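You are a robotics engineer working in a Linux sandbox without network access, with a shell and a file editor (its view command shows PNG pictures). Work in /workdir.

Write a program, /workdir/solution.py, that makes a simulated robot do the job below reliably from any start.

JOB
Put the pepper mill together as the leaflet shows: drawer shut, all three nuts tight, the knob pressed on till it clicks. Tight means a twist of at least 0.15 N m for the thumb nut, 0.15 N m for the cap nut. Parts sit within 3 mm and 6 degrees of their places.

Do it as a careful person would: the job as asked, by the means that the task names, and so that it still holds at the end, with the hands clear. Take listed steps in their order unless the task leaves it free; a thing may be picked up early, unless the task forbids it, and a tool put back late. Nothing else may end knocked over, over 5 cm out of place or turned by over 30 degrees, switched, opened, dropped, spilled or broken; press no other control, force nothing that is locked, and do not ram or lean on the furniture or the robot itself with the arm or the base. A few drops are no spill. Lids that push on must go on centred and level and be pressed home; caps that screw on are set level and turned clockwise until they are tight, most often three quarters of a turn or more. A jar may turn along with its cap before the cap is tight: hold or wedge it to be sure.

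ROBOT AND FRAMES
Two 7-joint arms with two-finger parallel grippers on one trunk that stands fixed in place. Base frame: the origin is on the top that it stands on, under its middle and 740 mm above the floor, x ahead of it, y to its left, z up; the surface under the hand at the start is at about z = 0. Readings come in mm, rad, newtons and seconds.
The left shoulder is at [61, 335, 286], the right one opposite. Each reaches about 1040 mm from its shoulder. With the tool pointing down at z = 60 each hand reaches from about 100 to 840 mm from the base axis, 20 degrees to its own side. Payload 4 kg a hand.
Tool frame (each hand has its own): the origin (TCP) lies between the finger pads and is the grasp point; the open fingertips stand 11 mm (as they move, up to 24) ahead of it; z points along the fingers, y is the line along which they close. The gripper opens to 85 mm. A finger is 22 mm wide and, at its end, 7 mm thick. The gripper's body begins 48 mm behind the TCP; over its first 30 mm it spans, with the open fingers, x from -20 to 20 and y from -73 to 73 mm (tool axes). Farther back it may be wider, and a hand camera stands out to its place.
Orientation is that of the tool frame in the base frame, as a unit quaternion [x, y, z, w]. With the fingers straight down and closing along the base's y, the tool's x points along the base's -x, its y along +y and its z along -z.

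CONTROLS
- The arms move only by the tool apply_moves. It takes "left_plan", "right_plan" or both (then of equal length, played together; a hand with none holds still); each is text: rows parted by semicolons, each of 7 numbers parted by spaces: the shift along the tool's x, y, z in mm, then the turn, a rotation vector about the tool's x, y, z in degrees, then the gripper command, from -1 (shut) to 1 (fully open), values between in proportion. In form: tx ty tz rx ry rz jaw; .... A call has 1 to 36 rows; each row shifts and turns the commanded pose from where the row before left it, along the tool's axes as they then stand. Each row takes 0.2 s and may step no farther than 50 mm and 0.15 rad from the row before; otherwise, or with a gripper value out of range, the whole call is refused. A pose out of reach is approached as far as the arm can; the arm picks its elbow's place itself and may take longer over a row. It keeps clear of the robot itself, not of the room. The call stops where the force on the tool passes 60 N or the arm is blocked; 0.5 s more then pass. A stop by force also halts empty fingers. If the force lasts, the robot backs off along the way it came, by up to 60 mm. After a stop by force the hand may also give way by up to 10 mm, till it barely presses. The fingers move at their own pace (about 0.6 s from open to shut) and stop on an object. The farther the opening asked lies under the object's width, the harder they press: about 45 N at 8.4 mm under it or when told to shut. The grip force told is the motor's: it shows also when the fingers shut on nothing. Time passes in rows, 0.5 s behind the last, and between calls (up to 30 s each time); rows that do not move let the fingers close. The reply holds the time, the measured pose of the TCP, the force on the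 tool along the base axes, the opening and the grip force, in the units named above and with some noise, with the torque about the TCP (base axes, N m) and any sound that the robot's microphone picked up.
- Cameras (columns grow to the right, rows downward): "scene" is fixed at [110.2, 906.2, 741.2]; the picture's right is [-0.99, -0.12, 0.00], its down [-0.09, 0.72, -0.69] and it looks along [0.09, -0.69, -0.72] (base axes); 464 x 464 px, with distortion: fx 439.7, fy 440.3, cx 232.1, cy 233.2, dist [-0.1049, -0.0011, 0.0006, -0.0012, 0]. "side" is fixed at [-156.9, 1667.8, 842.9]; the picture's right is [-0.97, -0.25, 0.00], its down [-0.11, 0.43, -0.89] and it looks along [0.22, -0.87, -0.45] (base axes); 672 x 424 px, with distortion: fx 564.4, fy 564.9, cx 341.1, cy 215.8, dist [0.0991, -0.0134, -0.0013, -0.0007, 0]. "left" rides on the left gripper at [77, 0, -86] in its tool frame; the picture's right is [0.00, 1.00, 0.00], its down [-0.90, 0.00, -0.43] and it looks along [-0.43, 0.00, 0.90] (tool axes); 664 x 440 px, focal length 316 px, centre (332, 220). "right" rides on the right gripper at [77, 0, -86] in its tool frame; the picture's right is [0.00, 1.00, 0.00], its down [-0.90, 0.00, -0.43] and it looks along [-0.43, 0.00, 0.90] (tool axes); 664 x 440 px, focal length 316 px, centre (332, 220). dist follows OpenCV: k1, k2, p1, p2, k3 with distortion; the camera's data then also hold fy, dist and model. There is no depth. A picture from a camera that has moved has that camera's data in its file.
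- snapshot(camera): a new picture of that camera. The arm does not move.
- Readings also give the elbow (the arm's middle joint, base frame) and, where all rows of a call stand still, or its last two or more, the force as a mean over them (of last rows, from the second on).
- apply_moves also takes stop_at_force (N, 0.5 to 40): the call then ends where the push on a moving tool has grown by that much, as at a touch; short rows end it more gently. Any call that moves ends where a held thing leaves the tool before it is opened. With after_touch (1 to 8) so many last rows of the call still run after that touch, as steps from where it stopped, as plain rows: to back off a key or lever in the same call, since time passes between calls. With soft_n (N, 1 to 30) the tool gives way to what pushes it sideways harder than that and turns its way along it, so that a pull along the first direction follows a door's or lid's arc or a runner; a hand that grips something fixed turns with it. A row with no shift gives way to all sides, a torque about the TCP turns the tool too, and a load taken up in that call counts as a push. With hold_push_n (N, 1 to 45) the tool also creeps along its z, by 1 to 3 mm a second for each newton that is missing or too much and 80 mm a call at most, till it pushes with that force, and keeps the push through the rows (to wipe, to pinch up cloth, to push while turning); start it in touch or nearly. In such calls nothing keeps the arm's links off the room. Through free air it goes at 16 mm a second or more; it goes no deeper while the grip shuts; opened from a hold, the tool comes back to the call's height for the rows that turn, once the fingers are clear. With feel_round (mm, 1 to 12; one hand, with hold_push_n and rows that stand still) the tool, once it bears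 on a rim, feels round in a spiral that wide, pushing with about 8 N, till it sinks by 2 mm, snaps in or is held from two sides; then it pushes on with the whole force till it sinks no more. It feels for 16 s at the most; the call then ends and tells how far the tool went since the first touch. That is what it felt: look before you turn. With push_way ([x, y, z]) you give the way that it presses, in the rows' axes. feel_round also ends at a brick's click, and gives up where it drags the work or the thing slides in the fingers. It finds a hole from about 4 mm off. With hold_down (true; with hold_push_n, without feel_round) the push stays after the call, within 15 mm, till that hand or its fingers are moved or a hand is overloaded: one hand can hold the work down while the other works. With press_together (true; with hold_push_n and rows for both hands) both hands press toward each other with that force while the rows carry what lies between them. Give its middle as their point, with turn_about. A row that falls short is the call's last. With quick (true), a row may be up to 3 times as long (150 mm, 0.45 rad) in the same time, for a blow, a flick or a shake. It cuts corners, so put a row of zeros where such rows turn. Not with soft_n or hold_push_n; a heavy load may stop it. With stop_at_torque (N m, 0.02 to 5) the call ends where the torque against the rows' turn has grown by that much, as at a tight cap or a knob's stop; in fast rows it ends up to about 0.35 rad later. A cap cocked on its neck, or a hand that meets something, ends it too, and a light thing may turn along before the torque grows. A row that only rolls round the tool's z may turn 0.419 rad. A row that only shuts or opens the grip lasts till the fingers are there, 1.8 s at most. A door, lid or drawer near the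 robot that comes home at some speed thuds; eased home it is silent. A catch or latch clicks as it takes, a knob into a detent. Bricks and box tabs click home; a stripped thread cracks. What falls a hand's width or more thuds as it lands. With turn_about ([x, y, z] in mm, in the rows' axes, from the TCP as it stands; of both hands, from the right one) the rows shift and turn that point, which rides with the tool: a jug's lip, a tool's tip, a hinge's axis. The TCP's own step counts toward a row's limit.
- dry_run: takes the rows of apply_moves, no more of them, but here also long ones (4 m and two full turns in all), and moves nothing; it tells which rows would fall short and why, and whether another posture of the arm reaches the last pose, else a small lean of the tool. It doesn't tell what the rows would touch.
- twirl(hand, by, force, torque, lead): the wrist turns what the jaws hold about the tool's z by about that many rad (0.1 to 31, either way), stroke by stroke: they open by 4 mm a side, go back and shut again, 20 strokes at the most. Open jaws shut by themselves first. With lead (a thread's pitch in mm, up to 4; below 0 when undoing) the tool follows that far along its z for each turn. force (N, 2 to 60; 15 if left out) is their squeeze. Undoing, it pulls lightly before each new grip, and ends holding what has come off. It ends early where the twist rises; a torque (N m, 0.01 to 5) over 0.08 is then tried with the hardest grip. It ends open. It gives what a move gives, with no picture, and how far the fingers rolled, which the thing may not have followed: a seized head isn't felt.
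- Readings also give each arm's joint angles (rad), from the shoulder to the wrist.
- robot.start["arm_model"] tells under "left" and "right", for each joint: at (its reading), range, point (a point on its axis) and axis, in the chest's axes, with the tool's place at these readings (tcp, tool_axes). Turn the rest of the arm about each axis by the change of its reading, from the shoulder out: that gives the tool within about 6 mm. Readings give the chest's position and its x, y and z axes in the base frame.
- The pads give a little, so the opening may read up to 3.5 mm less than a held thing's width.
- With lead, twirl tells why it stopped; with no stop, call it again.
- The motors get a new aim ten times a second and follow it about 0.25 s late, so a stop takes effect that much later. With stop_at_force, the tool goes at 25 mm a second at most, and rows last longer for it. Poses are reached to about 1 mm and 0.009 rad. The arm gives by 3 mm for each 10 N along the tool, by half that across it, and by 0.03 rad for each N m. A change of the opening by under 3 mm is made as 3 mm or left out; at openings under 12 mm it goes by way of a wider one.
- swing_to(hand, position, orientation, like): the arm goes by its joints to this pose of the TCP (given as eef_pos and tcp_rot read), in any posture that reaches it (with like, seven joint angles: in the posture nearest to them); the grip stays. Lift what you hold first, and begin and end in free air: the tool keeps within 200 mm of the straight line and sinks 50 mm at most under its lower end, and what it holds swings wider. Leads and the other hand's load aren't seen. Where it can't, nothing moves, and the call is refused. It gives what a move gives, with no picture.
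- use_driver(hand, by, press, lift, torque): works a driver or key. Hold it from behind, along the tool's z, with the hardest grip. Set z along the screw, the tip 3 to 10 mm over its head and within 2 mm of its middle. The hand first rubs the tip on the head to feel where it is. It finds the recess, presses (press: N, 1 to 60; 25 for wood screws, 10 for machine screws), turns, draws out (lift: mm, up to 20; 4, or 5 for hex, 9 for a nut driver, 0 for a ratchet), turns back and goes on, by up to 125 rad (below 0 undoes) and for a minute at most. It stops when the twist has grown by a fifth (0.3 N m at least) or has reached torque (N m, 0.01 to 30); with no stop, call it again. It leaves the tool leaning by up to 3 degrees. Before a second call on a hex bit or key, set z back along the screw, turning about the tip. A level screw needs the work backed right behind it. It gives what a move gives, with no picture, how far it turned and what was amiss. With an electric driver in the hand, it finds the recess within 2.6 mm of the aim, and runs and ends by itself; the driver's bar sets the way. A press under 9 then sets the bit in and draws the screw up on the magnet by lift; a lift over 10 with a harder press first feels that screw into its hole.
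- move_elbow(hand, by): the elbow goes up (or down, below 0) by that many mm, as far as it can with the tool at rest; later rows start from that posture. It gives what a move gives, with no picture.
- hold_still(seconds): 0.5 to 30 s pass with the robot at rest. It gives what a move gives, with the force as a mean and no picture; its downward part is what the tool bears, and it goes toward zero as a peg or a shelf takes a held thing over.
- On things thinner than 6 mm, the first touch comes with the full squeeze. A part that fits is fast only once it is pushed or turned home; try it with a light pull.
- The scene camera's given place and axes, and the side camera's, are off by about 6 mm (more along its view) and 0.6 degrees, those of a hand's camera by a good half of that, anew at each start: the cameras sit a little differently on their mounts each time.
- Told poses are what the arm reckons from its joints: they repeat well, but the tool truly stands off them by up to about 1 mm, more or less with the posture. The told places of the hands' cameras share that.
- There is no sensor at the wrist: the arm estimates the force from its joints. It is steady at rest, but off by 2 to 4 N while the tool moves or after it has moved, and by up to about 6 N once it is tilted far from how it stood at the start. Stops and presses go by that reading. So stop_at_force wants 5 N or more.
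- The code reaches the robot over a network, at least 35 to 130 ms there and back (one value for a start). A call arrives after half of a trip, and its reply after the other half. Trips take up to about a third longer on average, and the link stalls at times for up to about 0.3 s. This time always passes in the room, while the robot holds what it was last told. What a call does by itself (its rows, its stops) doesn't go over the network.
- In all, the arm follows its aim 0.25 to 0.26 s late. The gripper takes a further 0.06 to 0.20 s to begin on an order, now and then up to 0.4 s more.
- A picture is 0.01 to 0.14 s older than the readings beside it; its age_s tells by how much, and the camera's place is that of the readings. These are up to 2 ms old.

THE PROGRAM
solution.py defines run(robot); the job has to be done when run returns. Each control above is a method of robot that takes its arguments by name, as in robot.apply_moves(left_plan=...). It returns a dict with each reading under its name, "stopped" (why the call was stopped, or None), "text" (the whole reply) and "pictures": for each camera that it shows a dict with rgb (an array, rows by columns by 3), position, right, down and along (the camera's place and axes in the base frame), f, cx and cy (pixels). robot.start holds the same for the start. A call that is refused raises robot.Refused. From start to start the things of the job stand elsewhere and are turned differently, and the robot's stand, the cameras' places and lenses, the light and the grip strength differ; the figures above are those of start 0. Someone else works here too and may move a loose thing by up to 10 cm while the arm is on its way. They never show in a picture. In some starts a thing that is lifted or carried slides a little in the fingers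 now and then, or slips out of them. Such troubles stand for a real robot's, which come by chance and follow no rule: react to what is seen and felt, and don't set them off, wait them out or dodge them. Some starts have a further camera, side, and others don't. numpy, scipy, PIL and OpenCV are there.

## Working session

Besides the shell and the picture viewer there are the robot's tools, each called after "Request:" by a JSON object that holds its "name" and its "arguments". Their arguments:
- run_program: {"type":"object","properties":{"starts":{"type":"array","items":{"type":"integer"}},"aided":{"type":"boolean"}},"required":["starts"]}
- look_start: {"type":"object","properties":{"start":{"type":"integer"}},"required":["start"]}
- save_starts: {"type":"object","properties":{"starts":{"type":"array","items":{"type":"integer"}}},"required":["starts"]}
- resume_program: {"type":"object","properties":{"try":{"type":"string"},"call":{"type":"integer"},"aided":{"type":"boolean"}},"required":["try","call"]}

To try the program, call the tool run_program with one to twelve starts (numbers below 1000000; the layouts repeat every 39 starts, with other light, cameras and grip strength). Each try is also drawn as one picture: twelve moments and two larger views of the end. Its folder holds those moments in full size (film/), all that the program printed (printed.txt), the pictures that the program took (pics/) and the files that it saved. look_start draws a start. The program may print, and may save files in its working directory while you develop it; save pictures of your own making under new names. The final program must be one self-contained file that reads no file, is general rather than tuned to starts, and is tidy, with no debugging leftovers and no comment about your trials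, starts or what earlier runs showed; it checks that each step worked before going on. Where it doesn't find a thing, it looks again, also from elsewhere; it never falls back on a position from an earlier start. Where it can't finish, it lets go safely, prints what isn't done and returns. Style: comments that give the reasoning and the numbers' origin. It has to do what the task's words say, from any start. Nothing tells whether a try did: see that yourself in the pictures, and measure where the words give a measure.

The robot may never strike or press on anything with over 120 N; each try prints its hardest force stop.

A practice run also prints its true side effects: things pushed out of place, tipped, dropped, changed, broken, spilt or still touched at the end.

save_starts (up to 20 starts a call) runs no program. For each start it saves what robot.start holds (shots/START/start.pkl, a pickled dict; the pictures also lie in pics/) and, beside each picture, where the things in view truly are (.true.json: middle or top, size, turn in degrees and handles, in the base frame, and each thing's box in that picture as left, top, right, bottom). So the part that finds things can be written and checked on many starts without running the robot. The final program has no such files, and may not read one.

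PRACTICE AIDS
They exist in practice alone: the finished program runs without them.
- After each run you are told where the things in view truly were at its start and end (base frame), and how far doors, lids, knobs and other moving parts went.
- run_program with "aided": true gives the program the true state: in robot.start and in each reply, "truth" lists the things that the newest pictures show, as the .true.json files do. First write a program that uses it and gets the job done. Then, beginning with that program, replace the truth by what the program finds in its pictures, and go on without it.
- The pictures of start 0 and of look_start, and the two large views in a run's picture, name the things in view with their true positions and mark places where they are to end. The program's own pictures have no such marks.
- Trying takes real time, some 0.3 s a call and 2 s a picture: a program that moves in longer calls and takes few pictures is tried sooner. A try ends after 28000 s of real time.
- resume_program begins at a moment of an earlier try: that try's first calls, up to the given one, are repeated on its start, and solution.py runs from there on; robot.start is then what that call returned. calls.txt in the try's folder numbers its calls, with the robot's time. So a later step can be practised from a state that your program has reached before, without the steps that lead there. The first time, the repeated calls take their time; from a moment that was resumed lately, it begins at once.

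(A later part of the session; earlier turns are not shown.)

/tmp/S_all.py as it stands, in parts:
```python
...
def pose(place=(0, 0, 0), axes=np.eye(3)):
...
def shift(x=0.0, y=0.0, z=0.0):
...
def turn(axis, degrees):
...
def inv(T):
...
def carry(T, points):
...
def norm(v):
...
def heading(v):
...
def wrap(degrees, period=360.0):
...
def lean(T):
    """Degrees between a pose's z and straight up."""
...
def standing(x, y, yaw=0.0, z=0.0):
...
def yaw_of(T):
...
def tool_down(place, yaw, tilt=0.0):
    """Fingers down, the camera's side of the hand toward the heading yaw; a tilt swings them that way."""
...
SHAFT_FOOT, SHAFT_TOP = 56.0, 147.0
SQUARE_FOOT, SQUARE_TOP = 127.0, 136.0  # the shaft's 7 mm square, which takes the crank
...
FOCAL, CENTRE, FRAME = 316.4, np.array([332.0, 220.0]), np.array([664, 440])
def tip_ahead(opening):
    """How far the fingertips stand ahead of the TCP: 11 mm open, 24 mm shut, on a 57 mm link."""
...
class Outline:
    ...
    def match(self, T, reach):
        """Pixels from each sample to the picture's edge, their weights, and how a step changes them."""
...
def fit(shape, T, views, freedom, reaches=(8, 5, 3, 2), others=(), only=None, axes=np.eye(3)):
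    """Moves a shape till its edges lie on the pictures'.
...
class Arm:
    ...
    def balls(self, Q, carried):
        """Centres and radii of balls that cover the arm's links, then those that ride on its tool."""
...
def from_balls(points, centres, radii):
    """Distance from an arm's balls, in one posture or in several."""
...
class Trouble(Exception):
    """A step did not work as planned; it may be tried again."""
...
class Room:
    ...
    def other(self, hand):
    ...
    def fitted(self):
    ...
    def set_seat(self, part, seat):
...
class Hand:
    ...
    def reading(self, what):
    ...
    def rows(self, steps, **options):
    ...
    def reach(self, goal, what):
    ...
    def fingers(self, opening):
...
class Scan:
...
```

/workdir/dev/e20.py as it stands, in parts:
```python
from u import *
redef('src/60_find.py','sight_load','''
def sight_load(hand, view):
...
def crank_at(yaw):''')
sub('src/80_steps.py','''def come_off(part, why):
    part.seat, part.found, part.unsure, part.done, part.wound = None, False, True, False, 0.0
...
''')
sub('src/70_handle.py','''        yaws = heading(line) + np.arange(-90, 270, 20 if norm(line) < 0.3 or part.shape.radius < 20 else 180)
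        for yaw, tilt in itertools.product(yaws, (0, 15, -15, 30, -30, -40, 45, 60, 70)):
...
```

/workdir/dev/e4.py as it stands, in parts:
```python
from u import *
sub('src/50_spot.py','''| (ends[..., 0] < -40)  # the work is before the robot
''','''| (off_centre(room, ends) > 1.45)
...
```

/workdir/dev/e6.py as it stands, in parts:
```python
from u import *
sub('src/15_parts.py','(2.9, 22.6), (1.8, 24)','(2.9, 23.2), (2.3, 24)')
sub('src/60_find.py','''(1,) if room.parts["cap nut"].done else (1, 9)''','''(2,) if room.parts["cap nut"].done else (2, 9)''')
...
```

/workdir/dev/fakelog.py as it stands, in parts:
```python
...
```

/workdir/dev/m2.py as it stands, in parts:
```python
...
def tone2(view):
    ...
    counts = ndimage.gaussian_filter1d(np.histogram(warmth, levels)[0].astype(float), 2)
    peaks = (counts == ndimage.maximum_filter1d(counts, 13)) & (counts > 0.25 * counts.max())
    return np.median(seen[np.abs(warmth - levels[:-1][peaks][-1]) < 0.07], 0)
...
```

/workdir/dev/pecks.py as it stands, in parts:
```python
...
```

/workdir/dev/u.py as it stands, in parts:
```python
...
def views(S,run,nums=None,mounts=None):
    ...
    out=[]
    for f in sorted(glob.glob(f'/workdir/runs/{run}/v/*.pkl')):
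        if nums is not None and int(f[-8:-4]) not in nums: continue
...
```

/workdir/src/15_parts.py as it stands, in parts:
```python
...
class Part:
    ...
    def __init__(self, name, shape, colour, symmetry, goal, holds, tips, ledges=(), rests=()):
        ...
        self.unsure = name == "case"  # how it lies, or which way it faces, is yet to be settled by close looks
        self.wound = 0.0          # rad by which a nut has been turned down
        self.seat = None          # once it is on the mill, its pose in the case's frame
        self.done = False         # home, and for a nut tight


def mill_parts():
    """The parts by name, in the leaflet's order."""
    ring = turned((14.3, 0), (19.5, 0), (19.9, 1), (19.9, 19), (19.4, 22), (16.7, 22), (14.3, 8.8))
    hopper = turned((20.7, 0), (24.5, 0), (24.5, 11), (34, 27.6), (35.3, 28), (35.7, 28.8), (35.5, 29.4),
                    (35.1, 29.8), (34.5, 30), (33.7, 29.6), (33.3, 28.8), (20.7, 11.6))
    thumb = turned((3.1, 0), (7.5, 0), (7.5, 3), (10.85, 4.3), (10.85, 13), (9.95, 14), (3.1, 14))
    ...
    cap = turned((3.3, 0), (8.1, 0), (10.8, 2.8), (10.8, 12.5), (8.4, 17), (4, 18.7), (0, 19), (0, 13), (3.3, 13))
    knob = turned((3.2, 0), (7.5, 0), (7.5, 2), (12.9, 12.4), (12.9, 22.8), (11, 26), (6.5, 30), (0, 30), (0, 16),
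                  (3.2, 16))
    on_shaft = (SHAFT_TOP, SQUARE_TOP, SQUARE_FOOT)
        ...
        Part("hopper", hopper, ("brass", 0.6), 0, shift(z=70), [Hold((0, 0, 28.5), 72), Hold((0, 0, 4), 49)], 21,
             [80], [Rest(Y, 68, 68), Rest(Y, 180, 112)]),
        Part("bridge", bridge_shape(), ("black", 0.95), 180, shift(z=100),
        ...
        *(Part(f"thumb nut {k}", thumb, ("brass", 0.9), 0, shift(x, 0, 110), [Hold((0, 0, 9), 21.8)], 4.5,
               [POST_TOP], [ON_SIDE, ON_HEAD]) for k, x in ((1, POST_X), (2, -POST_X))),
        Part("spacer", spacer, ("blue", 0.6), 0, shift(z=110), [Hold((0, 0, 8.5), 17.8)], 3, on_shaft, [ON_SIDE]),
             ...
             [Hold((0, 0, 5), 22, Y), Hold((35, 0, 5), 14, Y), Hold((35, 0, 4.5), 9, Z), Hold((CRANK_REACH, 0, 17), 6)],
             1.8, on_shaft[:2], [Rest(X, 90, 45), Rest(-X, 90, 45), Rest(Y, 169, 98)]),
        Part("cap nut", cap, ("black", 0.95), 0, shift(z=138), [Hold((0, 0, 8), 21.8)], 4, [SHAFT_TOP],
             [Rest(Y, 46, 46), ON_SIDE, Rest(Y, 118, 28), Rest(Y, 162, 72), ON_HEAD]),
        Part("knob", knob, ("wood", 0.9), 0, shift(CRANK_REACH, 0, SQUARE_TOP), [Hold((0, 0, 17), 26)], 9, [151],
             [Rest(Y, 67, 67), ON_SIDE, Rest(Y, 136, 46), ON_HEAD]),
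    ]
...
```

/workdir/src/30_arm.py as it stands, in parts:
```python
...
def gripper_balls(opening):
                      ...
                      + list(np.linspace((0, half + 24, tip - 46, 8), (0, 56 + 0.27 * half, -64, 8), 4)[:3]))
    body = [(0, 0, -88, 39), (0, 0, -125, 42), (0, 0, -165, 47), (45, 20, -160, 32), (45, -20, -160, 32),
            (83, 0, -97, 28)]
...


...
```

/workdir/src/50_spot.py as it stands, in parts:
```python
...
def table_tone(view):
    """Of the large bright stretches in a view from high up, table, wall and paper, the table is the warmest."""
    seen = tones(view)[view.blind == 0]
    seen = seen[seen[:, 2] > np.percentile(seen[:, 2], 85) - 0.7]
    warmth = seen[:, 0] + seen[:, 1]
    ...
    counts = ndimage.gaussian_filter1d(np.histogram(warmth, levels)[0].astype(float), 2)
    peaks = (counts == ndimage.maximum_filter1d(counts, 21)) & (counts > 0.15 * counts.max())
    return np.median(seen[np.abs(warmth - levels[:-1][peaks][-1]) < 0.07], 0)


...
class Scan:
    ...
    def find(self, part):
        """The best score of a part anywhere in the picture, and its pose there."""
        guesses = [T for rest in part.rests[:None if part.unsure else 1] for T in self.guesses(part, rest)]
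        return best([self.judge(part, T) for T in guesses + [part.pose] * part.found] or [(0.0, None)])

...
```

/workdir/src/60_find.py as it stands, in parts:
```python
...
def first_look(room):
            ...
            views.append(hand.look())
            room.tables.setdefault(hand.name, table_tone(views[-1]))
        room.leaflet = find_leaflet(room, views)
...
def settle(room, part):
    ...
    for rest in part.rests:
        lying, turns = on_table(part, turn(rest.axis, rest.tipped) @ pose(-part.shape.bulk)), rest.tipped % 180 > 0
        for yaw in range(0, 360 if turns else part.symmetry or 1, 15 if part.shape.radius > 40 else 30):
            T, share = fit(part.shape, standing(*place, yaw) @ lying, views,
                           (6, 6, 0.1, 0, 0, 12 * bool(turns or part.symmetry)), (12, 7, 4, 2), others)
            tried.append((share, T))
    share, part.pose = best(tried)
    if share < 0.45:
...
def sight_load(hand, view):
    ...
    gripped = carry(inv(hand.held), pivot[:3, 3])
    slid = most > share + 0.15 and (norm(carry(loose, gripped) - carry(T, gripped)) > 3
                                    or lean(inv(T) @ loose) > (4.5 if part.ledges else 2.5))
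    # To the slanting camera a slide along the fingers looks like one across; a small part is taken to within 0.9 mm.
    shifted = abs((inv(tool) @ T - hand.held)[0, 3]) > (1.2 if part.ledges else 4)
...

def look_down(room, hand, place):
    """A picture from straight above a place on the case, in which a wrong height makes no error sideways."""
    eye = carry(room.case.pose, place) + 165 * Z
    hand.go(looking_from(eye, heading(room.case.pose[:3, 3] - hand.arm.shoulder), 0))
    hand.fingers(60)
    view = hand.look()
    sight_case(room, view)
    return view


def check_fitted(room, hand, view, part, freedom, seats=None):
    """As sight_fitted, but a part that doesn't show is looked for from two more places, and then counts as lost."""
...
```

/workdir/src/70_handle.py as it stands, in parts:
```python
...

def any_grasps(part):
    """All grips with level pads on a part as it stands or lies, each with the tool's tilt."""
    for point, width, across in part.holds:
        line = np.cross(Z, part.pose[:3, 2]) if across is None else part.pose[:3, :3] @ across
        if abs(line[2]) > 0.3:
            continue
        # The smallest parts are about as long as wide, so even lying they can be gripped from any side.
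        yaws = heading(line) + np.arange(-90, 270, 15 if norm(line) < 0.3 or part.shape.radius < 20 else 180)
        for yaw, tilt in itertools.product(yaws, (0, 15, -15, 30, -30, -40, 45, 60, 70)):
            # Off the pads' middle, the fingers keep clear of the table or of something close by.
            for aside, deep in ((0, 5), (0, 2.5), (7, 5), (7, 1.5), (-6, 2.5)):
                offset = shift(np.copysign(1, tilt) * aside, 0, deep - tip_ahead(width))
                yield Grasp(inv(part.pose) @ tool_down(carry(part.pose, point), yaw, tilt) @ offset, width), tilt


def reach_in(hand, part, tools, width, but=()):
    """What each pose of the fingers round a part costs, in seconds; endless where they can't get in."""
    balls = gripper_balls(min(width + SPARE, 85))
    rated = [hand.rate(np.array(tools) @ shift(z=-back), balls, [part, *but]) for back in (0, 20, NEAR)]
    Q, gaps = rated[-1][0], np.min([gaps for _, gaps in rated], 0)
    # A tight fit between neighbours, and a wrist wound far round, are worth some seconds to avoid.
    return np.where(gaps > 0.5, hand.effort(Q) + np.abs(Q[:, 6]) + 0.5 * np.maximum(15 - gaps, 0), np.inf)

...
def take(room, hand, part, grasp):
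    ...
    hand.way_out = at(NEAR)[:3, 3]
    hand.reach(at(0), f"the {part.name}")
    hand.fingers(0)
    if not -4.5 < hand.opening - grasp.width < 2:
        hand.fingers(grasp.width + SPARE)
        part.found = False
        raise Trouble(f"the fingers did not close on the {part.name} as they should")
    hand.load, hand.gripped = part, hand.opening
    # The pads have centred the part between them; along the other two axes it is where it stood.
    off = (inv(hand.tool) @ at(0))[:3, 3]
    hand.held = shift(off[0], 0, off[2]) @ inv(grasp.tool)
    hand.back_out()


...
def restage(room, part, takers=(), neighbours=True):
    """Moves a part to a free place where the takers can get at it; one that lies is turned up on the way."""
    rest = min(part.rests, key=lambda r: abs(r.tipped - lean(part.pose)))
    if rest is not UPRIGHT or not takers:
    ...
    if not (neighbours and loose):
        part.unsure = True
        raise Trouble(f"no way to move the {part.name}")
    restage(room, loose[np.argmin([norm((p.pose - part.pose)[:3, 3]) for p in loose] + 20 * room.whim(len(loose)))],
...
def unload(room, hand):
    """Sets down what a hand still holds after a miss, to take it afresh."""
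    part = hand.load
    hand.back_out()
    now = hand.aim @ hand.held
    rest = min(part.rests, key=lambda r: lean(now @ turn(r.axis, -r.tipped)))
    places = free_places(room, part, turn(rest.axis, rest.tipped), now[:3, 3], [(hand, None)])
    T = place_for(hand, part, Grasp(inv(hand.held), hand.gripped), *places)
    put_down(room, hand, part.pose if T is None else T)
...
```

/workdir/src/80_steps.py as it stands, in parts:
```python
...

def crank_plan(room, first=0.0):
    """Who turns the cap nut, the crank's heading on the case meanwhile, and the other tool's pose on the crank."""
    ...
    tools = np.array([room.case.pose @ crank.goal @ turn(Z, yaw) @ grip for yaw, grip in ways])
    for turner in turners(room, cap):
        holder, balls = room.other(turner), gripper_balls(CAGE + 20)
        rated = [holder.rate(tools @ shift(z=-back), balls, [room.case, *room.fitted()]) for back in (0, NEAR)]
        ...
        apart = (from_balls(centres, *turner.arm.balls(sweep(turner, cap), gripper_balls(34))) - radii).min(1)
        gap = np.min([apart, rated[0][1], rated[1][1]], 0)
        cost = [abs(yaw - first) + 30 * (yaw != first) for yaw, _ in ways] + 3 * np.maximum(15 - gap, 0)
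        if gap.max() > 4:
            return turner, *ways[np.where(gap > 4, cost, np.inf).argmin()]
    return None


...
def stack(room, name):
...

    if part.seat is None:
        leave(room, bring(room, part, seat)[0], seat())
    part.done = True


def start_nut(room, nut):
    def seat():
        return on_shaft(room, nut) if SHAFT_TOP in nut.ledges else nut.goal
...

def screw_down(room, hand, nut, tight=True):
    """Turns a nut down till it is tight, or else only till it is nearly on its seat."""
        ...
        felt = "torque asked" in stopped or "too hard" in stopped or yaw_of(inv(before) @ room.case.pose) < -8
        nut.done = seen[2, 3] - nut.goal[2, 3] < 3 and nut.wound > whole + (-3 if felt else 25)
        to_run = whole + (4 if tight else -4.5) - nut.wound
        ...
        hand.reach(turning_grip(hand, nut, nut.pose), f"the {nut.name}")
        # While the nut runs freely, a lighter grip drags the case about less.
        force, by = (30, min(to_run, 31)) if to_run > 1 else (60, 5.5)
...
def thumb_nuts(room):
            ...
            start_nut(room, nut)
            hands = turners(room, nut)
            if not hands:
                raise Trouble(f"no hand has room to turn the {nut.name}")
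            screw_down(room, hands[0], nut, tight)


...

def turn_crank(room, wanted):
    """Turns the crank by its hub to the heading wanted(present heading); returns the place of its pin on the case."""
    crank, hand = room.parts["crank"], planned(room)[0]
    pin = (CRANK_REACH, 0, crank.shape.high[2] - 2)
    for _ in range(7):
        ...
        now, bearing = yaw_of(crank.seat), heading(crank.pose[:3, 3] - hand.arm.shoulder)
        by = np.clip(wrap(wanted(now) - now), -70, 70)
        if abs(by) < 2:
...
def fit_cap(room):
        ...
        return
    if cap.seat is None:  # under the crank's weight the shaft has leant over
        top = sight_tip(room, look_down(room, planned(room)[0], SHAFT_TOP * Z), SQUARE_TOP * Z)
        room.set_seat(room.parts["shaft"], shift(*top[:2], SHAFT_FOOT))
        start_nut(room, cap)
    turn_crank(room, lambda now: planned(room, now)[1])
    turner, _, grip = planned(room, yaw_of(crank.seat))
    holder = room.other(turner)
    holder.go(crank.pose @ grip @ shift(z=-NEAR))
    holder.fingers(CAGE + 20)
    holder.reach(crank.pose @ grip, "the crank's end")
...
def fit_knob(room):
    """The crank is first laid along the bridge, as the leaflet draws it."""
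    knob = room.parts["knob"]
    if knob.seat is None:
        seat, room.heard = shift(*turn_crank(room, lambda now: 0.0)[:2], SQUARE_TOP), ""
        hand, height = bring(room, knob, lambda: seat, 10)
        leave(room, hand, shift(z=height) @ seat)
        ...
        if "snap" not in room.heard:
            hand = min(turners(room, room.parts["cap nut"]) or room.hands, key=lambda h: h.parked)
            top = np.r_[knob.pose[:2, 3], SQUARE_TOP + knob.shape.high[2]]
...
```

```bash
cd /workdir/dev; cat > e21.py <<'E'
from u import *
sub('src/50_spot.py','''    """Of the large bright stretches in a view from high up, table, wall and paper, the table is the warmest."""
    seen = tones(view)[view.blind == 0]
''','''    """Of the large bright stretches under a hand that is high up, the table is the warmest."""
    below = slice(FRAME[1] // 2, None)  # the picture's upper half may be all wall
    seen = tones(view)[below][view.blind[below] == 0]
''')
sub('src/50_spot.py','maximum_filter1d(counts, 21)) & (counts > 0.15','maximum_filter1d(counts, 13)) & (counts > 0.25')
sub('src/60_find.py','room.tables.setdefault(hand.name, table_tone(views[-1]))','room.tables[hand.name] = table_tone(views[-1])')
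sub('src/30_arm.py','(0, 0, -88, 39), (0, 0, -125, 42)','(0, 0, -96, 47), (0, 0, -130, 46)')
sub('src/15_parts.py','''    knob = turned((3.2, 0), (7.5, 0), (7.5, 2), (12.9, 12.4), (12.9, 22.8), (11, 26), (6.5, 30), (0, 30), (0, 16),
                  (3.2, 16))''','''    knob = turned((4.3, 0), (7.8, 0), (7.8, 4.4), (12.85, 11.7), (12.85, 22.9), (10.1, 26.5), (4.8, 30), (0, 30),
                  (0, 16), (4.3, 16))''')
sub('src/15_parts.py','[Rest(Y, 68, 68), Rest(Y, 180, 112)]','[Rest(Y, 66, 66), Rest(Y, 180, 114)]')
sub('src/15_parts.py','[POST_TOP], [ON_SIDE, ON_HEAD])','[POST_TOP], [Rest(Y, 53, 53), ON_SIDE, ON_HEAD])')
sub('src/15_parts.py','1.8, on_shaft[:2], [Rest(X, 90, 45), Rest(-X, 90, 45), Rest(Y, 169, 98)]),','''1.8, on_shaft[:2],
             [Rest(axis, tipped, tipped - 45) for axis in (X, -X) for tipped in (90, 117)] + [Rest(Y, 169, 98)]),''')
sub('src/15_parts.py','[Rest(Y, 67, 67), ON_SIDE, Rest(Y, 136, 46), ON_HEAD]','[Rest(Y, 66, 66), ON_SIDE, Rest(Y, 135, 45), ON_HEAD]')
sub('src/15_parts.py','''        self.wound = 0.0 ''','''        self.margin = 0.5         # mm that a hand taking it keeps from other things; more once it has met one
        self.wound = 0.0 ''')
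sub('src/15_parts.py','''        self.done = False         # home, and for a nut tight
''','''        self.done = False         # home, and for a nut tight

    def rest_in(self, T):
        """The way of lying that is nearest to a pose."""
        if self.symmetry == 360:
            return min(self.rests, key=lambda rest: lean(T @ turn(rest.axis, -rest.tipped)))
        return min(self.rests, key=lambda rest: abs(lean(T) - rest.tipped))
''')
sub('src/50_spot.py','''        guesses = [T for rest in part.rests[:None if part.unsure else 1] for T in self.guesses(part, rest)]
''','''        rests = part.rests if part.unsure else [UPRIGHT if part.pose is None else part.rest_in(part.pose)]
        guesses = [T for rest in rests for T in self.guesses(part, rest)]
''')
sub('src/70_handle.py','rest = min(part.rests, key=lambda r: abs(r.tipped - lean(part.pose)))','rest = part.rest_in(part.pose)')
sub('src/70_handle.py','''    now = hand.aim @ hand.held
    rest = min(part.rests, key=lambda r: lean(now @ turn(r.axis, -r.tipped)))
    places = free_places(room, part, turn(rest.axis, rest.tipped), now[:3, 3], [(hand, None)])
''','''    places = free_places(room, part, part.pose, hand.aim[:3, 3], [(hand, None)])
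''')
sub('src/70_handle.py','''"""Sets down what a hand still holds after a miss, to take it afresh."""''','''"""Sets down what a hand still holds after a miss, as it stood or lay before, to take it afresh."""''')
redef('src/70_handle.py','any_grasps','''
def any_grasps(part):
    """All grips with level pads on a part as it stands or lies, each with the tool's tilt."""
    small = part.shape.radius < 20  # about as long as wide, so that even lying it can be gripped from any side
    for point, width, across in part.holds:
        line = np.cross(Z, part.pose[:3, 2]) if across is None else part.pose[:3, :3] @ across
        if abs(line[2]) > 0.3:
            continue
        for yaw in heading(line) + np.arange(-90, 270, 15 if small or norm(line) < 0.3 else 180):
            upright = tool_down(carry(part.pose, point), yaw)
            if small:
                span = carry(inv(upright) @ part.pose, part.shape.hull)[:, 1]
                upright, width = upright @ shift(y=(span.min() + span.max()) / 2), round(np.ptp(span))
            # Off the pads' middle, the fingers keep clear of the table or of something close by.
            for tilt, (aside, deep) in itertools.product((0, 15, -15, 30, -30, -40, 45, 60, 70),
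                                                         ((0, 5), (0, 2.5), (7, 5), (7, 1.5), (-6, 2.5))):
                tool = upright @ turn(Y, tilt) @ shift(np.copysign(1, tilt) * aside, 0, deep - tip_ahead(width))
                yield Grasp(inv(part.pose) @ tool, width), tilt
''')
sub('src/70_handle.py','np.where(gaps > 0.5, hand.effort','np.where(gaps > part.margin, hand.effort')
sub('src/70_handle.py','''    hand.reach(at(0), f"the {part.name}")
    hand.fingers(0)
    if not -4.5 < hand.opening - grasp.width < 2:
        hand.fingers(grasp.width + SPARE)
        part.found = False
        raise Trouble(f"the fingers did not close on the {part.name} as they should")
    hand.load, hand.gripped = part, hand.opening
''','''    try:
        hand.reach(at(0), f"the {part.name}")
        hand.fingers(0)
        if not -4.5 < hand.opening - grasp.width < 2:
            hand.fingers(grasp.width + SPARE)
            part.found = False
            raise Trouble(f"the fingers did not close on the {part.name} as they should")
    except Trouble:
        part.unsure, part.margin = True, min(part.margin + 2, 5)
        raise
    hand.load, hand.gripped, part.margin = part, hand.opening, 0.5
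''')
sub('src/70_handle.py','''        part.unsure = True
        raise Trouble(f"no way''','''        part.unsure, part.margin = True, 0.5
        raise Trouble(f"no way''')
sub('src/60_find.py','''        lying, turns = on_table(part, turn(rest.axis, rest.tipped) @ pose(-part.shape.bulk)), rest.tipped % 180 > 0
        for yaw in range(0, 360 if turns else part.symmetry or 1, 15 if part.shape.radius > 40 else 30):
            T, share = fit(part.shape, standing(*place, yaw) @ lying, views,
                           (6, 6, 0.1, 0, 0, 12 * bool(turns or part.symmetry)), (12, 7, 4, 2), others)
            tried.append((share, T))
''','''        lying = on_table(part, turn(rest.axis, rest.tipped) @ pose(-part.shape.bulk))
        turns = bool(part.symmetry or rest.tipped % 180)
        for yaw in range(0, 360, 15 if part.shape.radius > 40 else 30):
            # Where turning changes nothing, the tries go round the place instead.
            start = standing(*place, yaw) @ shift(0 if turns else 4) @ lying
            tried.append(fit(part.shape, start, views, (6, 6, 0.1, 0, 0, 12 * turns), (12, 7, 4, 2), others)[::-1])
''')
sub('src/60_find.py','''    slid = most > share + 0.15 and (norm(carry(loose, gripped) - carry(T, gripped)) > 3
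                                    or lean(inv(T) @ loose) > (4.5 if part.ledges else 2.5))
''','''    moved = norm(carry(loose, gripped) - carry(T, gripped)) > 3 or lean(inv(T) @ loose) > (4.5 if part.ledges else 2.5)
    # The mill's edges behind the part can feign a slide, and would do so each time: after a miss it takes more.
    slid = moved and most > share + min(0.15 + 0.04 * hand.room.misses, 0.27)
''')
redef('src/60_find.py','look_down','''
def look_down(room, hand, place):
    """A picture from straight above a place on the case, in which a wrong height makes no error sideways."""
    eye, bearing = carry(room.case.pose, place) + 165 * Z, heading(room.case.pose[:3, 3] - hand.arm.shoulder)
    tools = [looking_from(eye, bearing + roll, 0) for roll in sorted(range(-135, 181, 45), key=abs)]
    hand.go(tools[np.argmax(hand.rate(tools, gripper_balls(60))[1] > 8)])
    hand.fingers(60)
    view = hand.look()
    sight_case(room, view)
    return view
''')
E
python3 e21.py; cat > m8.py <<'E'
from k1 import *
for d in sorted(glob.glob('/workdir/runs/01[134]_start*')):
    run=os.path.basename(d);A=B=None
    for f in sorted(glob.glob(d+'/v/*.pkl')):
        P=pickle.load(open(f,'rb'))
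        if P['target']=='bridge' and P['stack'][-1]=='leave': A=P['parts']['case'][0]
        if P['target']=='spacer' and P['stack'][-1]=='leave': B=P['parts']['case'][0];n=P['n'];break
    if B is None: continue
    room=room_of(views(S,run,[n])[0]);cap=room.parts['cap nut'];pl=S.crank_plan(room)
    ok=[(lambda p:p is not None and p[1]==y)(S.crank_plan(room,y)) for y in range(-180,180,30)]
    print(run[1:].replace('_start','/'),six(A)[[0,1,5]].round(),'moved',six(S.inv(A)@B)[[0,1,5]].round(),[h.name[0] for h in S.turners(room,cap)],pl and (pl[0].name[0],pl[1]),''.join('.X'[int(o)] for o in ok),flush=True)
E
timeout 570 python3 m8.py
```

```text
11/17 [279. -76.  -9.] moved [-1.  2. -2.] ['l', 'r'] ('l', np.float64(-60.0)) ....X......X
11/20 [ 238. -121.   52.] moved [ 0. -0. -1.] ['l', 'r'] ('l', np.float64(60.0)) ........X.X.
11/21 [ 323. -129.  -87.] moved [ 0.  0. -0.] ['l', 'r'] ('l', np.float64(0.0)) XXX..XXX....
11/22 [ 356. -269.    5.] moved [-0.  2. -1.] ['r', 'l'] ('r', np.float64(60.0)) ........XXX.
11/24 [223. -66.   2.] moved [ 1. -0. -1.] ['l', 'r'] ('l', np.float64(-105.0)) ............
11/26 [ 362. -242. -114.] moved [-3. -6. -9.] ['r', 'l'] ('l', np.float64(0.0)) ......XXXX..
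11/28 [ 342. -166. -172.] moved [-0. -1. -3.] ['l', 'r'] ('l', np.float64(-45.0)) ...XX...XXX.
11/30 [335. -34.  32.] moved [ 0. -0. -1.] ['r', 'l'] ('l', np.float64(-45.0)) ...XX.....X.
11/32 [ 380. -134.    2.] moved [ 0. -1. -1.] ['r', 'l'] ('r', np.float64(45.0)) ........XXX.
11/33 [ 317.  -78. -171.] moved [-0. -1. -2.] ['l', 'r'] ('l', np.float64(-30.0)) ....XX..XXXX
11/34 [ 332. -120. -128.] moved [ 4. -3. -6.] ['l', 'r'] ('l', np.float64(15.0)) ...X...XXX..
11/35 [ 360. -180.  -27.] moved [ 0.  0. -0.] ['r', 'l'] ('r', np.float64(75.0)) .........XX.
13/32 [ 379. -136.    2.] moved [ 0. -2. -3.] ['r', 'l'] ('r', np.float64(45.0)) ........XXX.
13/34 [ 332. -121. -130.] moved [ 0. -0. -1.] ['l', 'r'] ('l', np.float64(30.0)) ...X...XXX..
13/35 [ 360. -180.  -27.] moved [-1.  1. -3.] ['r', 'l'] ('r', np.float64(90.0)) .........XXX
13/36 [ 457.  179. -107.] moved [ 1.  0. -1.] ['l', 'r'] ('l', np.float64(-45.0)) ...XX.......
13/37 [238. -73.  93.] moved [ 0. -0. -1.] ['l', 'r'] ('l', np.float64(120.0)) X.........X.
13/39 [360. 180.  -2.] moved [-0. -1. -1.] ['l', 'r'] ('l', np.float64(-45.0)) ...XX.......
13/43 [ 352. -204.   16.] moved [-2.  3. -4.] ['r', 'l'] ('l', np.float64(-45.0)) .X.XX.......
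13/45 [209. -30.   1.] moved [ 0. -1. -1.] ['l', 'r'] ('l', np.float64(-15.0)) ....X.......
13/47 [324. 173. -41.] moved [ 1. -1.  0.] ['l', 'r'] ('r', np.float64(60.0)) ...XX...XXXX
13/60 [ 325. -129.  -87.] moved [ 0. -0. -0.] ['l', 'r'] ('l', np.float64(0.0)) XXX..XXX....
14/51 [ 350. -172.  -40.] moved [-0. -1. -3.] ['r', 'l'] ('l', np.float64(0.0)) X..X.XX....X
14/53 [225. -90.  82.] moved [-0.  0. -1.] ['l', 'r'] ('l', np.float64(120.0)) .X........X.
14/57 [361. 209. -94.] moved [-2. -4. -3.] ['l', 'r'] ('l', np.float64(0.0)) ......XX....
14/58 [389. 209. -51.] moved [-2.  1. -5.] ['l'] ('l', np.float64(-105.0)) ..X.........
14/62 [ 294.  -57. -143.] moved [-1. -2. -3.] ['l', 'r'] ('l', np.float64(75.0)) ...X.....X..
14/64 [225. -44. -63.] moved [ 1.  0. -3.] ['l', 'r'] ('l', np.float64(0.0)) .....XXX....
```

```bash
cd /workdir/dev; cat > m9.py <<'E'
from k1 import *
import itertools
def state(run):
    for f in sorted(glob.glob('/workdir/runs/'+run+'/v/*.pkl')):
        P=pickle.load(open(f,'rb'))
        if P['target']=='spacer' and P['stack'][-1]=='leave': return room_of(views(S,run,[P['n']])[0])
if __name__=='__main__':
 for run in ('011_start24','014_start53','013_start45','013_start39'):
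    room=state(run);cap,crank=room.parts['cap nut'],room.parts['crank'];print(run)
    for turner in S.turners(room,cap):
        holder=room.other(turner);balls=S.gripper_balls(46);rows=[[],[],[]]
        for yaw in range(-180,180,15):
            grips=[S.shift(68)@S.turn(S.Z,a)@S.tool_down((-4,0,-2),180,t)@S.shift(z=-S.tip_ahead(26)) for t in (80,72,88) for a in (0,20,-20)]
            tools=np.array([S.standing(*room.case.pose[:2,3],yaw)@crank.goal@g for g in grips])
            rated=[holder.rate(tools@S.shift(z=-b),balls,[room.case,*room.fitted()]) for b in (0,40)]
            c,r=holder.arm.balls(rated[0][0],S.gripper_balls(26));ap=(S.from_balls(c,*turner.arm.balls(S.sweep(turner,cap),S.gripper_balls(34)))-r).min(1)
            G=np.array([ap,rated[0][1],rated[1][1]]);k=G.min(0).argmax()
            rows[0].append('   .' if G[:,k].min()<-900 else '%s%3d'%('arr'[G[:,k].argmin()],max(G[:,k].min(),-99)))
        print(' ',turner.name[0],*rows[0])
 print(holder.arm.limits)
E
python3 m9.py
```

```text
011_start24
  l r-15    .    .    .    .    .    .    .    . r-59 r-57 r-49 r-84    .    .    .    .    .    .    . r-17 r-12 r -7 r-53
  r r-80 r-79 r-47 r-51    .    .    .    .    .    .    .    . r-77 r-36 a 15 r 16 a 33 a 38 a 33    .    . r-39 r-31 r-31
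014_start53
  l r 10 r 12    .    .    . a 33 a 38    .    . r-61 r-58 r-50 r-89    .    .    .    .    .    . r-38 r-17 r-12 r -9    .
  r r-76 r-82 r-81 r-47    .    .    .    .    .    .    .    . r-91 r-53 a 15 r 12 a 33 a 38 a 33    .    . r-44 r-45 r-47
013_start45
  l r-90    . r -4 r  2    .    .    . a 38 a 33 r -2 r  4 r 14 r-26    .    .    .    .    .    .    . r-24 r-20 r-67 r-60
  r r-70 r-54 r-60 r-64    .    .    .    .    .    .    .    . r-15 a 16 a 17 a 17 a 33 a 38 a 33    .    . r-16 r-19 r-36
013_start39
  l r -5 r -2 r-27    .    .    . a 15 a 33 a 15 r  2 r-45 r-99    .    .    .    .    .    .    .    .    . r-92 r-38 r -3
  r    . r-80 r-81 a  8 a  8 a  7 a 12    .    .    .    .    .    .    . r-49 r 11 a 15 a 17 a 16    .    . a 33    .    .
[[-2.85  2.85]
 [-2.    2.  ]
 [-2.85  2.85]
 [ 0.3   2.5 ]
 [-2.85  2.85]
 [-2.    2.  ]
 [-2.95  2.95]]
```

```bash
cd /workdir/dev; cat > e22.py <<'E'
from u import *
f='src/80_steps.py'
sub(f,'''    for turner in turners(room, cap):
        holder,''','''    plans = []
    for rank, turner in enumerate(turners(room, cap)):
        holder,''')
sub(f,'''        gap = np.min([apart, rated[0][1], rated[1][1]], 0)
        cost = [abs(yaw - first) + 30 * (yaw != first) for yaw, _ in ways] + 3 * np.maximum(15 - gap, 0)
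        if gap.max() > 4:
            return turner, *ways[np.where(gap > 4, cost, np.inf).argmin()]
    return None
''','''        gaps = np.min([apart, rated[0][1], rated[1][1]], 0)
        plans += [(5 * min(gap, 15) - abs(yaw - first) - 30 * (yaw != first) - 40 * rank, turner, yaw, grip)
                  for (yaw, grip), gap in zip(ways, gaps) if gap > 4]
    return best(plans)[1:] if plans else None
''')
sub(f,'''def crank_plan(room''','''def turner_of(room, nut):
    hands = turners(room, nut)
    if not hands:
        raise Trouble(f"no hand has room to turn the {nut.name}")
    return hands[room.misses // 2 % len(hands)]


def crank_plan(room''')
sub(f,'''            hands = turners(room, nut)
            if not hands:
                raise Trouble(f"no hand has room to turn the {nut.name}")
            screw_down(room, hands[0], nut, tight)
''','''            screw_down(room, turner_of(room, nut), nut, tight)
''')
sub(f,'''def turn_crank(room, wanted):
    """Turns the crank by its hub to the heading wanted(present heading); returns the place of its pin on the case."""
    crank, hand = room.parts["crank"], planned(room)[0]
''','''def turn_crank(room, hand, yaw):
    """Turns the crank by its hub to a heading on the case; returns the place of its pin there."""
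    crank = room.parts["crank"]
''')
sub(f,'wrap(wanted(now) - now)','wrap(yaw - now)')
sub(f,'''    if cap.seat is None:  # under the crank's weight the shaft has leant over
        top = sight_tip(room, look_down(room, planned(room)[0], SHAFT_TOP * Z), SQUARE_TOP * Z)
        room.set_seat(room.parts["shaft"], shift(*top[:2], SHAFT_FOOT))
        start_nut(room, cap)
    turn_crank(room, lambda now: planned(room, now)[1])
    turner, _, grip = planned(room, yaw_of(crank.seat))
    holder = room.other(turner)
''','''    if cap.seat is None:  # under the crank's weight the shaft has leant over
        view = look_down(room, turner_of(room, cap), SHAFT_TOP * Z)
        sight_crank(room, view)
        room.set_seat(room.parts["shaft"], shift(*sight_tip(room, view, SQUARE_TOP * Z)[:2], SHAFT_FOOT))
        start_nut(room, cap)
    turner, yaw, grip = planned(room, yaw_of(crank.seat))
    turn_crank(room, turner, yaw)
    holder = room.other(turner)
''')
sub(f,'''    knob = room.parts["knob"]
    if knob.seat is None:
        seat, room.heard = shift(*turn_crank(room, lambda now: 0.0)[:2], SQUARE_TOP), ""
''','''    knob, cap = room.parts["knob"], room.parts["cap nut"]
    if knob.seat is None:
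        seat, room.heard = shift(*turn_crank(room, turner_of(room, cap), 0.0)[:2], SQUARE_TOP), ""
''')
sub(f,'turners(room, room.parts["cap nut"]) or room.hands','turners(room, cap) or room.hands')
E
python3 e22.py; cd ..; cat dev/fakeall.sh; grep -h "# tip\|# crank" runs/014_start{51,57,58,62}/log.txt | cut -c1-80; python3 dev/pecks.py 014 | cut -c1-200; python3 dev/nut.py 14 2>&1 | cut -c1-200 | head -30
```

```text
export OMP_NUM_THREADS=1 OPENBLAS_NUM_THREADS=1
F=${1:-dev/fake.py}
python $F $(seq 0 19) > /tmp/fa.txt 2>&1 & python $F $(seq 20 38) > /tmp/fb.txt 2>&1; wait
cat /tmp/fa.txt /tmp/fb.txt | python -c "
import sys,re
for l in sys.stdin:
    l=re.sub(r'(\[[^\]]*\] )\1+',r'\1x ',l.rstrip());l=re.sub(r'(shaf. ){2,}','sq ',l);l=re.sub(r'calls \d+ ','',l);print(l[:260])"
   # tip [-0.2, -0.4, 136.0] off [-0.2, -0.4, 0.0]
   # crank 0.74 -0.08 0 4
   # tip [69.1, 0.7, 149.0] off [-0.2, 0.8, 0.0]
   # crank 0.73 -2.39 0 1
   # crank 0.73 0.0 0 1
   # tip [69.9, -0.2, 149.0] off [0.6, -0.2, 0.0]
   # tip [0.4, 0.4, 136.0] off [0.4, 0.4, 0.0]
   # crank 0.82 -0.3 0 4
   # tip [70.5, 0.04, 149.0] off [1.2, 0.4, 0.0]
   # crank 0.71 -1.07 0 1
   # tip [70.49, -1.7, 149.0] off [1.2, -0.4, 0.0]
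   # tip [0.6, -2.0, 136.0] off [0.6, -2.0, 0.0]
   # crank 0.77 -105.52 0 10
   # tip [-16.94, -68.57, 149.0] off [1.6, -1.8, 0.0]
   # crank 0.74 -108.9 0 2
   # crank 0.71 -38.78 0 2
   # crank 0.7 0.32 1 1
   # tip [69.9, -0.62, 149.0] off [0.6, -1.0, 0.0]
   # tip [-0.4, 2.4, 136.0] off [-0.4, 2.4, 0.0]
   # crank 0.89 76.85 0 11
   # tip [16.37, 69.08, 149.0] off [0.6, 1.6, 0.0]
   # crank 0.9 73.63 0 1
   # crank 0.79 3.5 0 2
   # crank 0.83 0.59 1 2
   # tip [69.9, 0.32, 149.0] off [0.6, -0.4, 0.0]
case 5 ones 5 []
ring burr 6 ones 6 []
shaft 6 ones 6 []
hopper 6 ones 6 []
bridge 6 ones 0 [2, 2, 2, 2, 2, 2]
thumb nut 12 ones 11 ['3@64']
spacer 6 ones 3 [2, 2, 2]
crank 6 ones 5 ['3@53']
cap nut 6 ones 6 []
knob 5 ones 5 []
Traceback (most recent call last):
  File "/workdir/dev/nut.py", line 3, in <module>
    r,s=run.split('/');d=f'/workdir/runs/{int(r):03d}_start{s}'
    ^^^
ValueError: not enough values to unpack (expected 2, got 1)
```

```bash
cd /workdir/dev; cat > e23.py <<'E'
from u import *
sub('src/80_steps.py','''    if part.seat is None:
        leave(room, bring(room, part, seat)[0], seat())
    part.done = True
''','''    if part.seat is None:
        hand, _ = bring(room, part, seat)
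        if name == "bridge":  # the crank will lean the shaft toward +x, so the bridge's play is taken up the other way
            hand.line(pose(-1.2 * room.case.pose[:3, 0] + Z) @ hand.aim, 0.6)
        leave(room, hand, seat())
    part.done = True
''')
E
python3 e23.py; cd ..; cat > dev/tw.py <<'E'
import glob,re,sys
for d in sorted(glob.glob('/workdir/runs/%s_start*'%sys.argv[1])):
    out=[]
    for l in open(d+'/log.txt'):
        if '=====' in l and ('thumb' in l or 'cap' in l): out.append('||')
        m=re.match(r"\d+ \d+s twirl (.) \{'by': ([\d.]+), 'force': (\d+).*?\}\[\S+ \S+ ([\d.]+)\].*?!! (.*)",l)
        if m:
            r=re.search(r'rolled\D*([\d.]+)',m[5]);out.append('%s%s/%.0f%s'%('H' if m[3]=='60' else '',r and '%.1f'%float(r[1].rstrip('.')),float(m[2]),'T' if 'torque asked' in m[5] else 'X' if 'too hard' in m[5] else ''))
        m=re.match(r' +# case .* moved \[.*, (.*?)\] \[',l.split('] [')[0]+'] [') 
        if m and abs(float(m[1]))>4 and out: out.append('(%.0f)'%float(m[1]))
    print(d[14:].replace('_start','/'),*out)
E
python3 dev/tw.py 014 | grep "||"; bash dev/fakeall.sh > /tmp/fall.txt 2>&1; cut -c1-60 /tmp/fall.txt | awk '{printf "%s %s %s | ",$1,$3,$4} END{print ""}'; grep "\[" /tmp/fall.txt
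```

```text
014/41 || ||
014/44 ||
014/46 || ||
014/48 ||
014/49 || ||
014/51 || 18.0/31 15.2/15 18.0/31 18.0/24 3.6/6T 8.5/8 H5.5/6 H5.5/6 H5.5/6 H5.5/6 || 17.1/31 17.1/25 4.6/7X
014/53 || 17.6/31 15.6/16 17.5/31 17.5/24 4.2/7X 3.8/8X || (5) 17.6/31 17.6/24 3.4/6X
014/57 || 18.0/31 15.2/15 18.0/31 18.0/24 4.0/6X 8.5/8 H5.5/6 H5.5/6 H5.5/6 H5.5/6 || 18.0/31 18.0/24 4.7/6X
014/58 || 17.8/31 15.4/15 18.0/31 18.0/24 5.7/6 H5.5/6 H5.5/6 H5.5/6 H5.5/6 8.5/8 H5.5/6 H5.5/6 H5.5/6 H5.5/6 || 18.0/31 18.0/24 5.7/6 H5.5/6 H5.5/6 H5.5/6 H5.5/6
014/62 || 17.6/31 15.6/16 17.6/31 17.6/24 6.4/6 H5.5/6 H5.5/6 H5.5/6 H5.5/6 8.5/8 H5.5/6 H5.5/6 H5.5/6 H5.5/6 || 17.6/31 17.6/24 4.4/6X
014/64 || 17.6/31 15.6/16 17.8/31 17.8/24 6.1/6 H5.5/6 H5.5/6 H5.5/6 H5.5/6 8.5/8 H5.5/6 H5.5/6 H5.5/6 H5.5/6 || 17.8/31 17.8/24 6.1/6 H5.5/6 H5.5/6 H5.5/6 H5.5/6
0 1.6 t1310 | 1 1.6 t1324 | 2 1.6 t1306 | 3 1.6 t1340 | 4 1.6 t1319 | 5 1.6 t1370 | 6 1.6 t1285 | 7 1.6 t1311 | 8 1.6 t1314 | 9 1.6 t1262 | 10 1.6 t1339 | 11 1.6 t1313 | 12 1.6 t1280 | 13 1.6 t1279 | 14 1.6 t1263 | 15 1.6 t1353 | 16 1.6 t1298 | 17 1.6 t1369 | 18 1.6 t1284 | 19 1.6 t1319 | 20 1.6 t1232 | 21 1.6 t1264 | 22 1.6 t1362 | 23 1.6 t1311 | 24 1.6 t1292 | 25 1.6 t1231 | 26 1.6 t1323 | 27 1.6 t1270 | 28 1.6 t1231 | 29 1.5 t1263 | 30 1.6 t1272 | 31 1.6 t1444 | 32 1.6 t1331 | 33 1.6 t1308 | 34 1.6 t1331 | 35 1.6 t1274 | 36 1.6 t1218 | 37 1.6 t1237 | 38 1.6 t1223 | 
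4 err 1.6 t1319 snaps 109 cpu 26 wall (31, 121) cranR drawR ringL shafL hoppR bridL15 [stack: no clear way for the left hand] bridL15 bridL thumL15 thumL thumR spacR sq cranR cap R15 cap R cranR knobR
```

```bash
cd /workdir/dev; cat > e24.py <<'E'
from u import *
f='src/80_steps.py'
sub(f,'def screw_down(room','''def twist_borne(hand):
    """Twists a nut clockwise with the hardest grip; the N m that it bears. The reading's own error drops out."""
    hand.fingers(0)
    hand.line(hand.aim @ turn(Z, 22))
    twisted = hand.reading("wrist_torque")[2]
    hand.fingers(34)
    return twisted - hand.reading("wrist_torque")[2]


def screw_down(room''')
sub(f,'''        # While the nut runs freely''','''        if tight and nut.wound > whole - 3 and twist_borne(hand) > 0.21:
            nut.done = True
            return
        # While the nut runs freely''')
sub(f,'''nut.wound > whole + (-3 if felt else 25)''','''nut.wound > whole + (8 if felt else 25)''')
open('/workdir/dev/t6.py','a').write('''_tb=twist_borne
def twist_borne(hand):
    r=_tb(hand);note('twist',r);return r
_sdn=screw_down
def screw_down(room,hand,nut,tight=True):
    _sdn(room,hand,nut,tight)
    if not tight: hand.reach(turning_grip(hand,nut,nut.pose),'');note('loose twist',_tb(hand))
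''')
sub('dev/tw.py',"        m=re.match(r' +# case","        if 'twist ' in l and '#' in l: out.append('<%s>'%l.split()[-1])\n        m=re.match(r' +# case")
E
python3 e24.py; cd ..; grep -n "def screw_down" -A34 src/80_steps.py | sed -n 10,26p; grep -h "twirl" runs/014_start53/log.txt | tail -2 | cut -c1-330; python3 dev/fakelog.py 0 t6.py
```

```text
321-        # The twist is proven by the wrist's reading, by the whole mill turning along on the table (at about
322-        # 0.45 N m) or by the hardest grip slipping (at 0.3 to 0.4 N m). Even if the wrist doesn't feel that,
323-        # it must have slipped once the fingers have rolled four turns more than the thread is long.
324-        felt = "torque asked" in stopped or "too hard" in stopped or yaw_of(inv(before) @ room.case.pose) < -8
325-        nut.done = seen[2, 3] - nut.goal[2, 3] < 3 and nut.wound > whole + (8 if felt else 25)
326-        to_run = whole + (4 if tight else -4.5) - nut.wound
327-        if nut.done or not tight and to_run < 1:
328-            return
329-        hand.reach(turning_grip(hand, nut, nut.pose), f"the {nut.name}")
330-        if tight and nut.wound > whole - 3 and twist_borne(hand) > 0.21:
331-            nut.done = True
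332-            return
333-        # While the nut runs freely, a lighter grip drags the case about less.
334-        force, by = (30, min(to_run, 31)) if to_run > 1 else (60, 5.5)
335-        reply = hand.call("twirl", hand=hand.name, by=float(by), force=force, torque=TWIST, lead=1.0)
336-        hand.aim, hand.asked, stopped = hand.tool, hand.opening, reply["stopped"] or ""
337-        nut.wound += reply["fingers rolled"]
695 1640s twirl l {'by': 24.07, 'force': 30, 'torque': 0.33, 'lead': 1.0}[224.7, -92.6, 166.2] yaw76.2 tilt0.7 F[0.8, -1.7, 0.9] Tz-0.02 w34.1 q3=-1.25 q7=3.00 !! fingers rolled: 17.628 | strokes: 6
705 1680s twirl l {'by': 6.44, 'force': 30, 'torque': 0.33, 'lead': 1.0}[223.8, -91.9, 164.9] yaw143.0 tilt0.3 F[1.6, -0.8, -0.9] Tz0.07 w32.8 q3=-0.99 q7=2.00 !! fingers rolled: 3.386 | strokes: 3 | stopped: it turns too hard, or the strokes slip, at about 0.26 N m
thumb_nuts: the thumb nut 2 does not get tight
thumb_nuts: the thumb nut 2 does not get tight
thumb_nuts: the thumb nut 2 does not get tight
time cap
2200.655733585039 ['case', 'thumb nut 1', 'thumb nut 2', 'spacer', 'crank', 'cap nut', 'knob']
```

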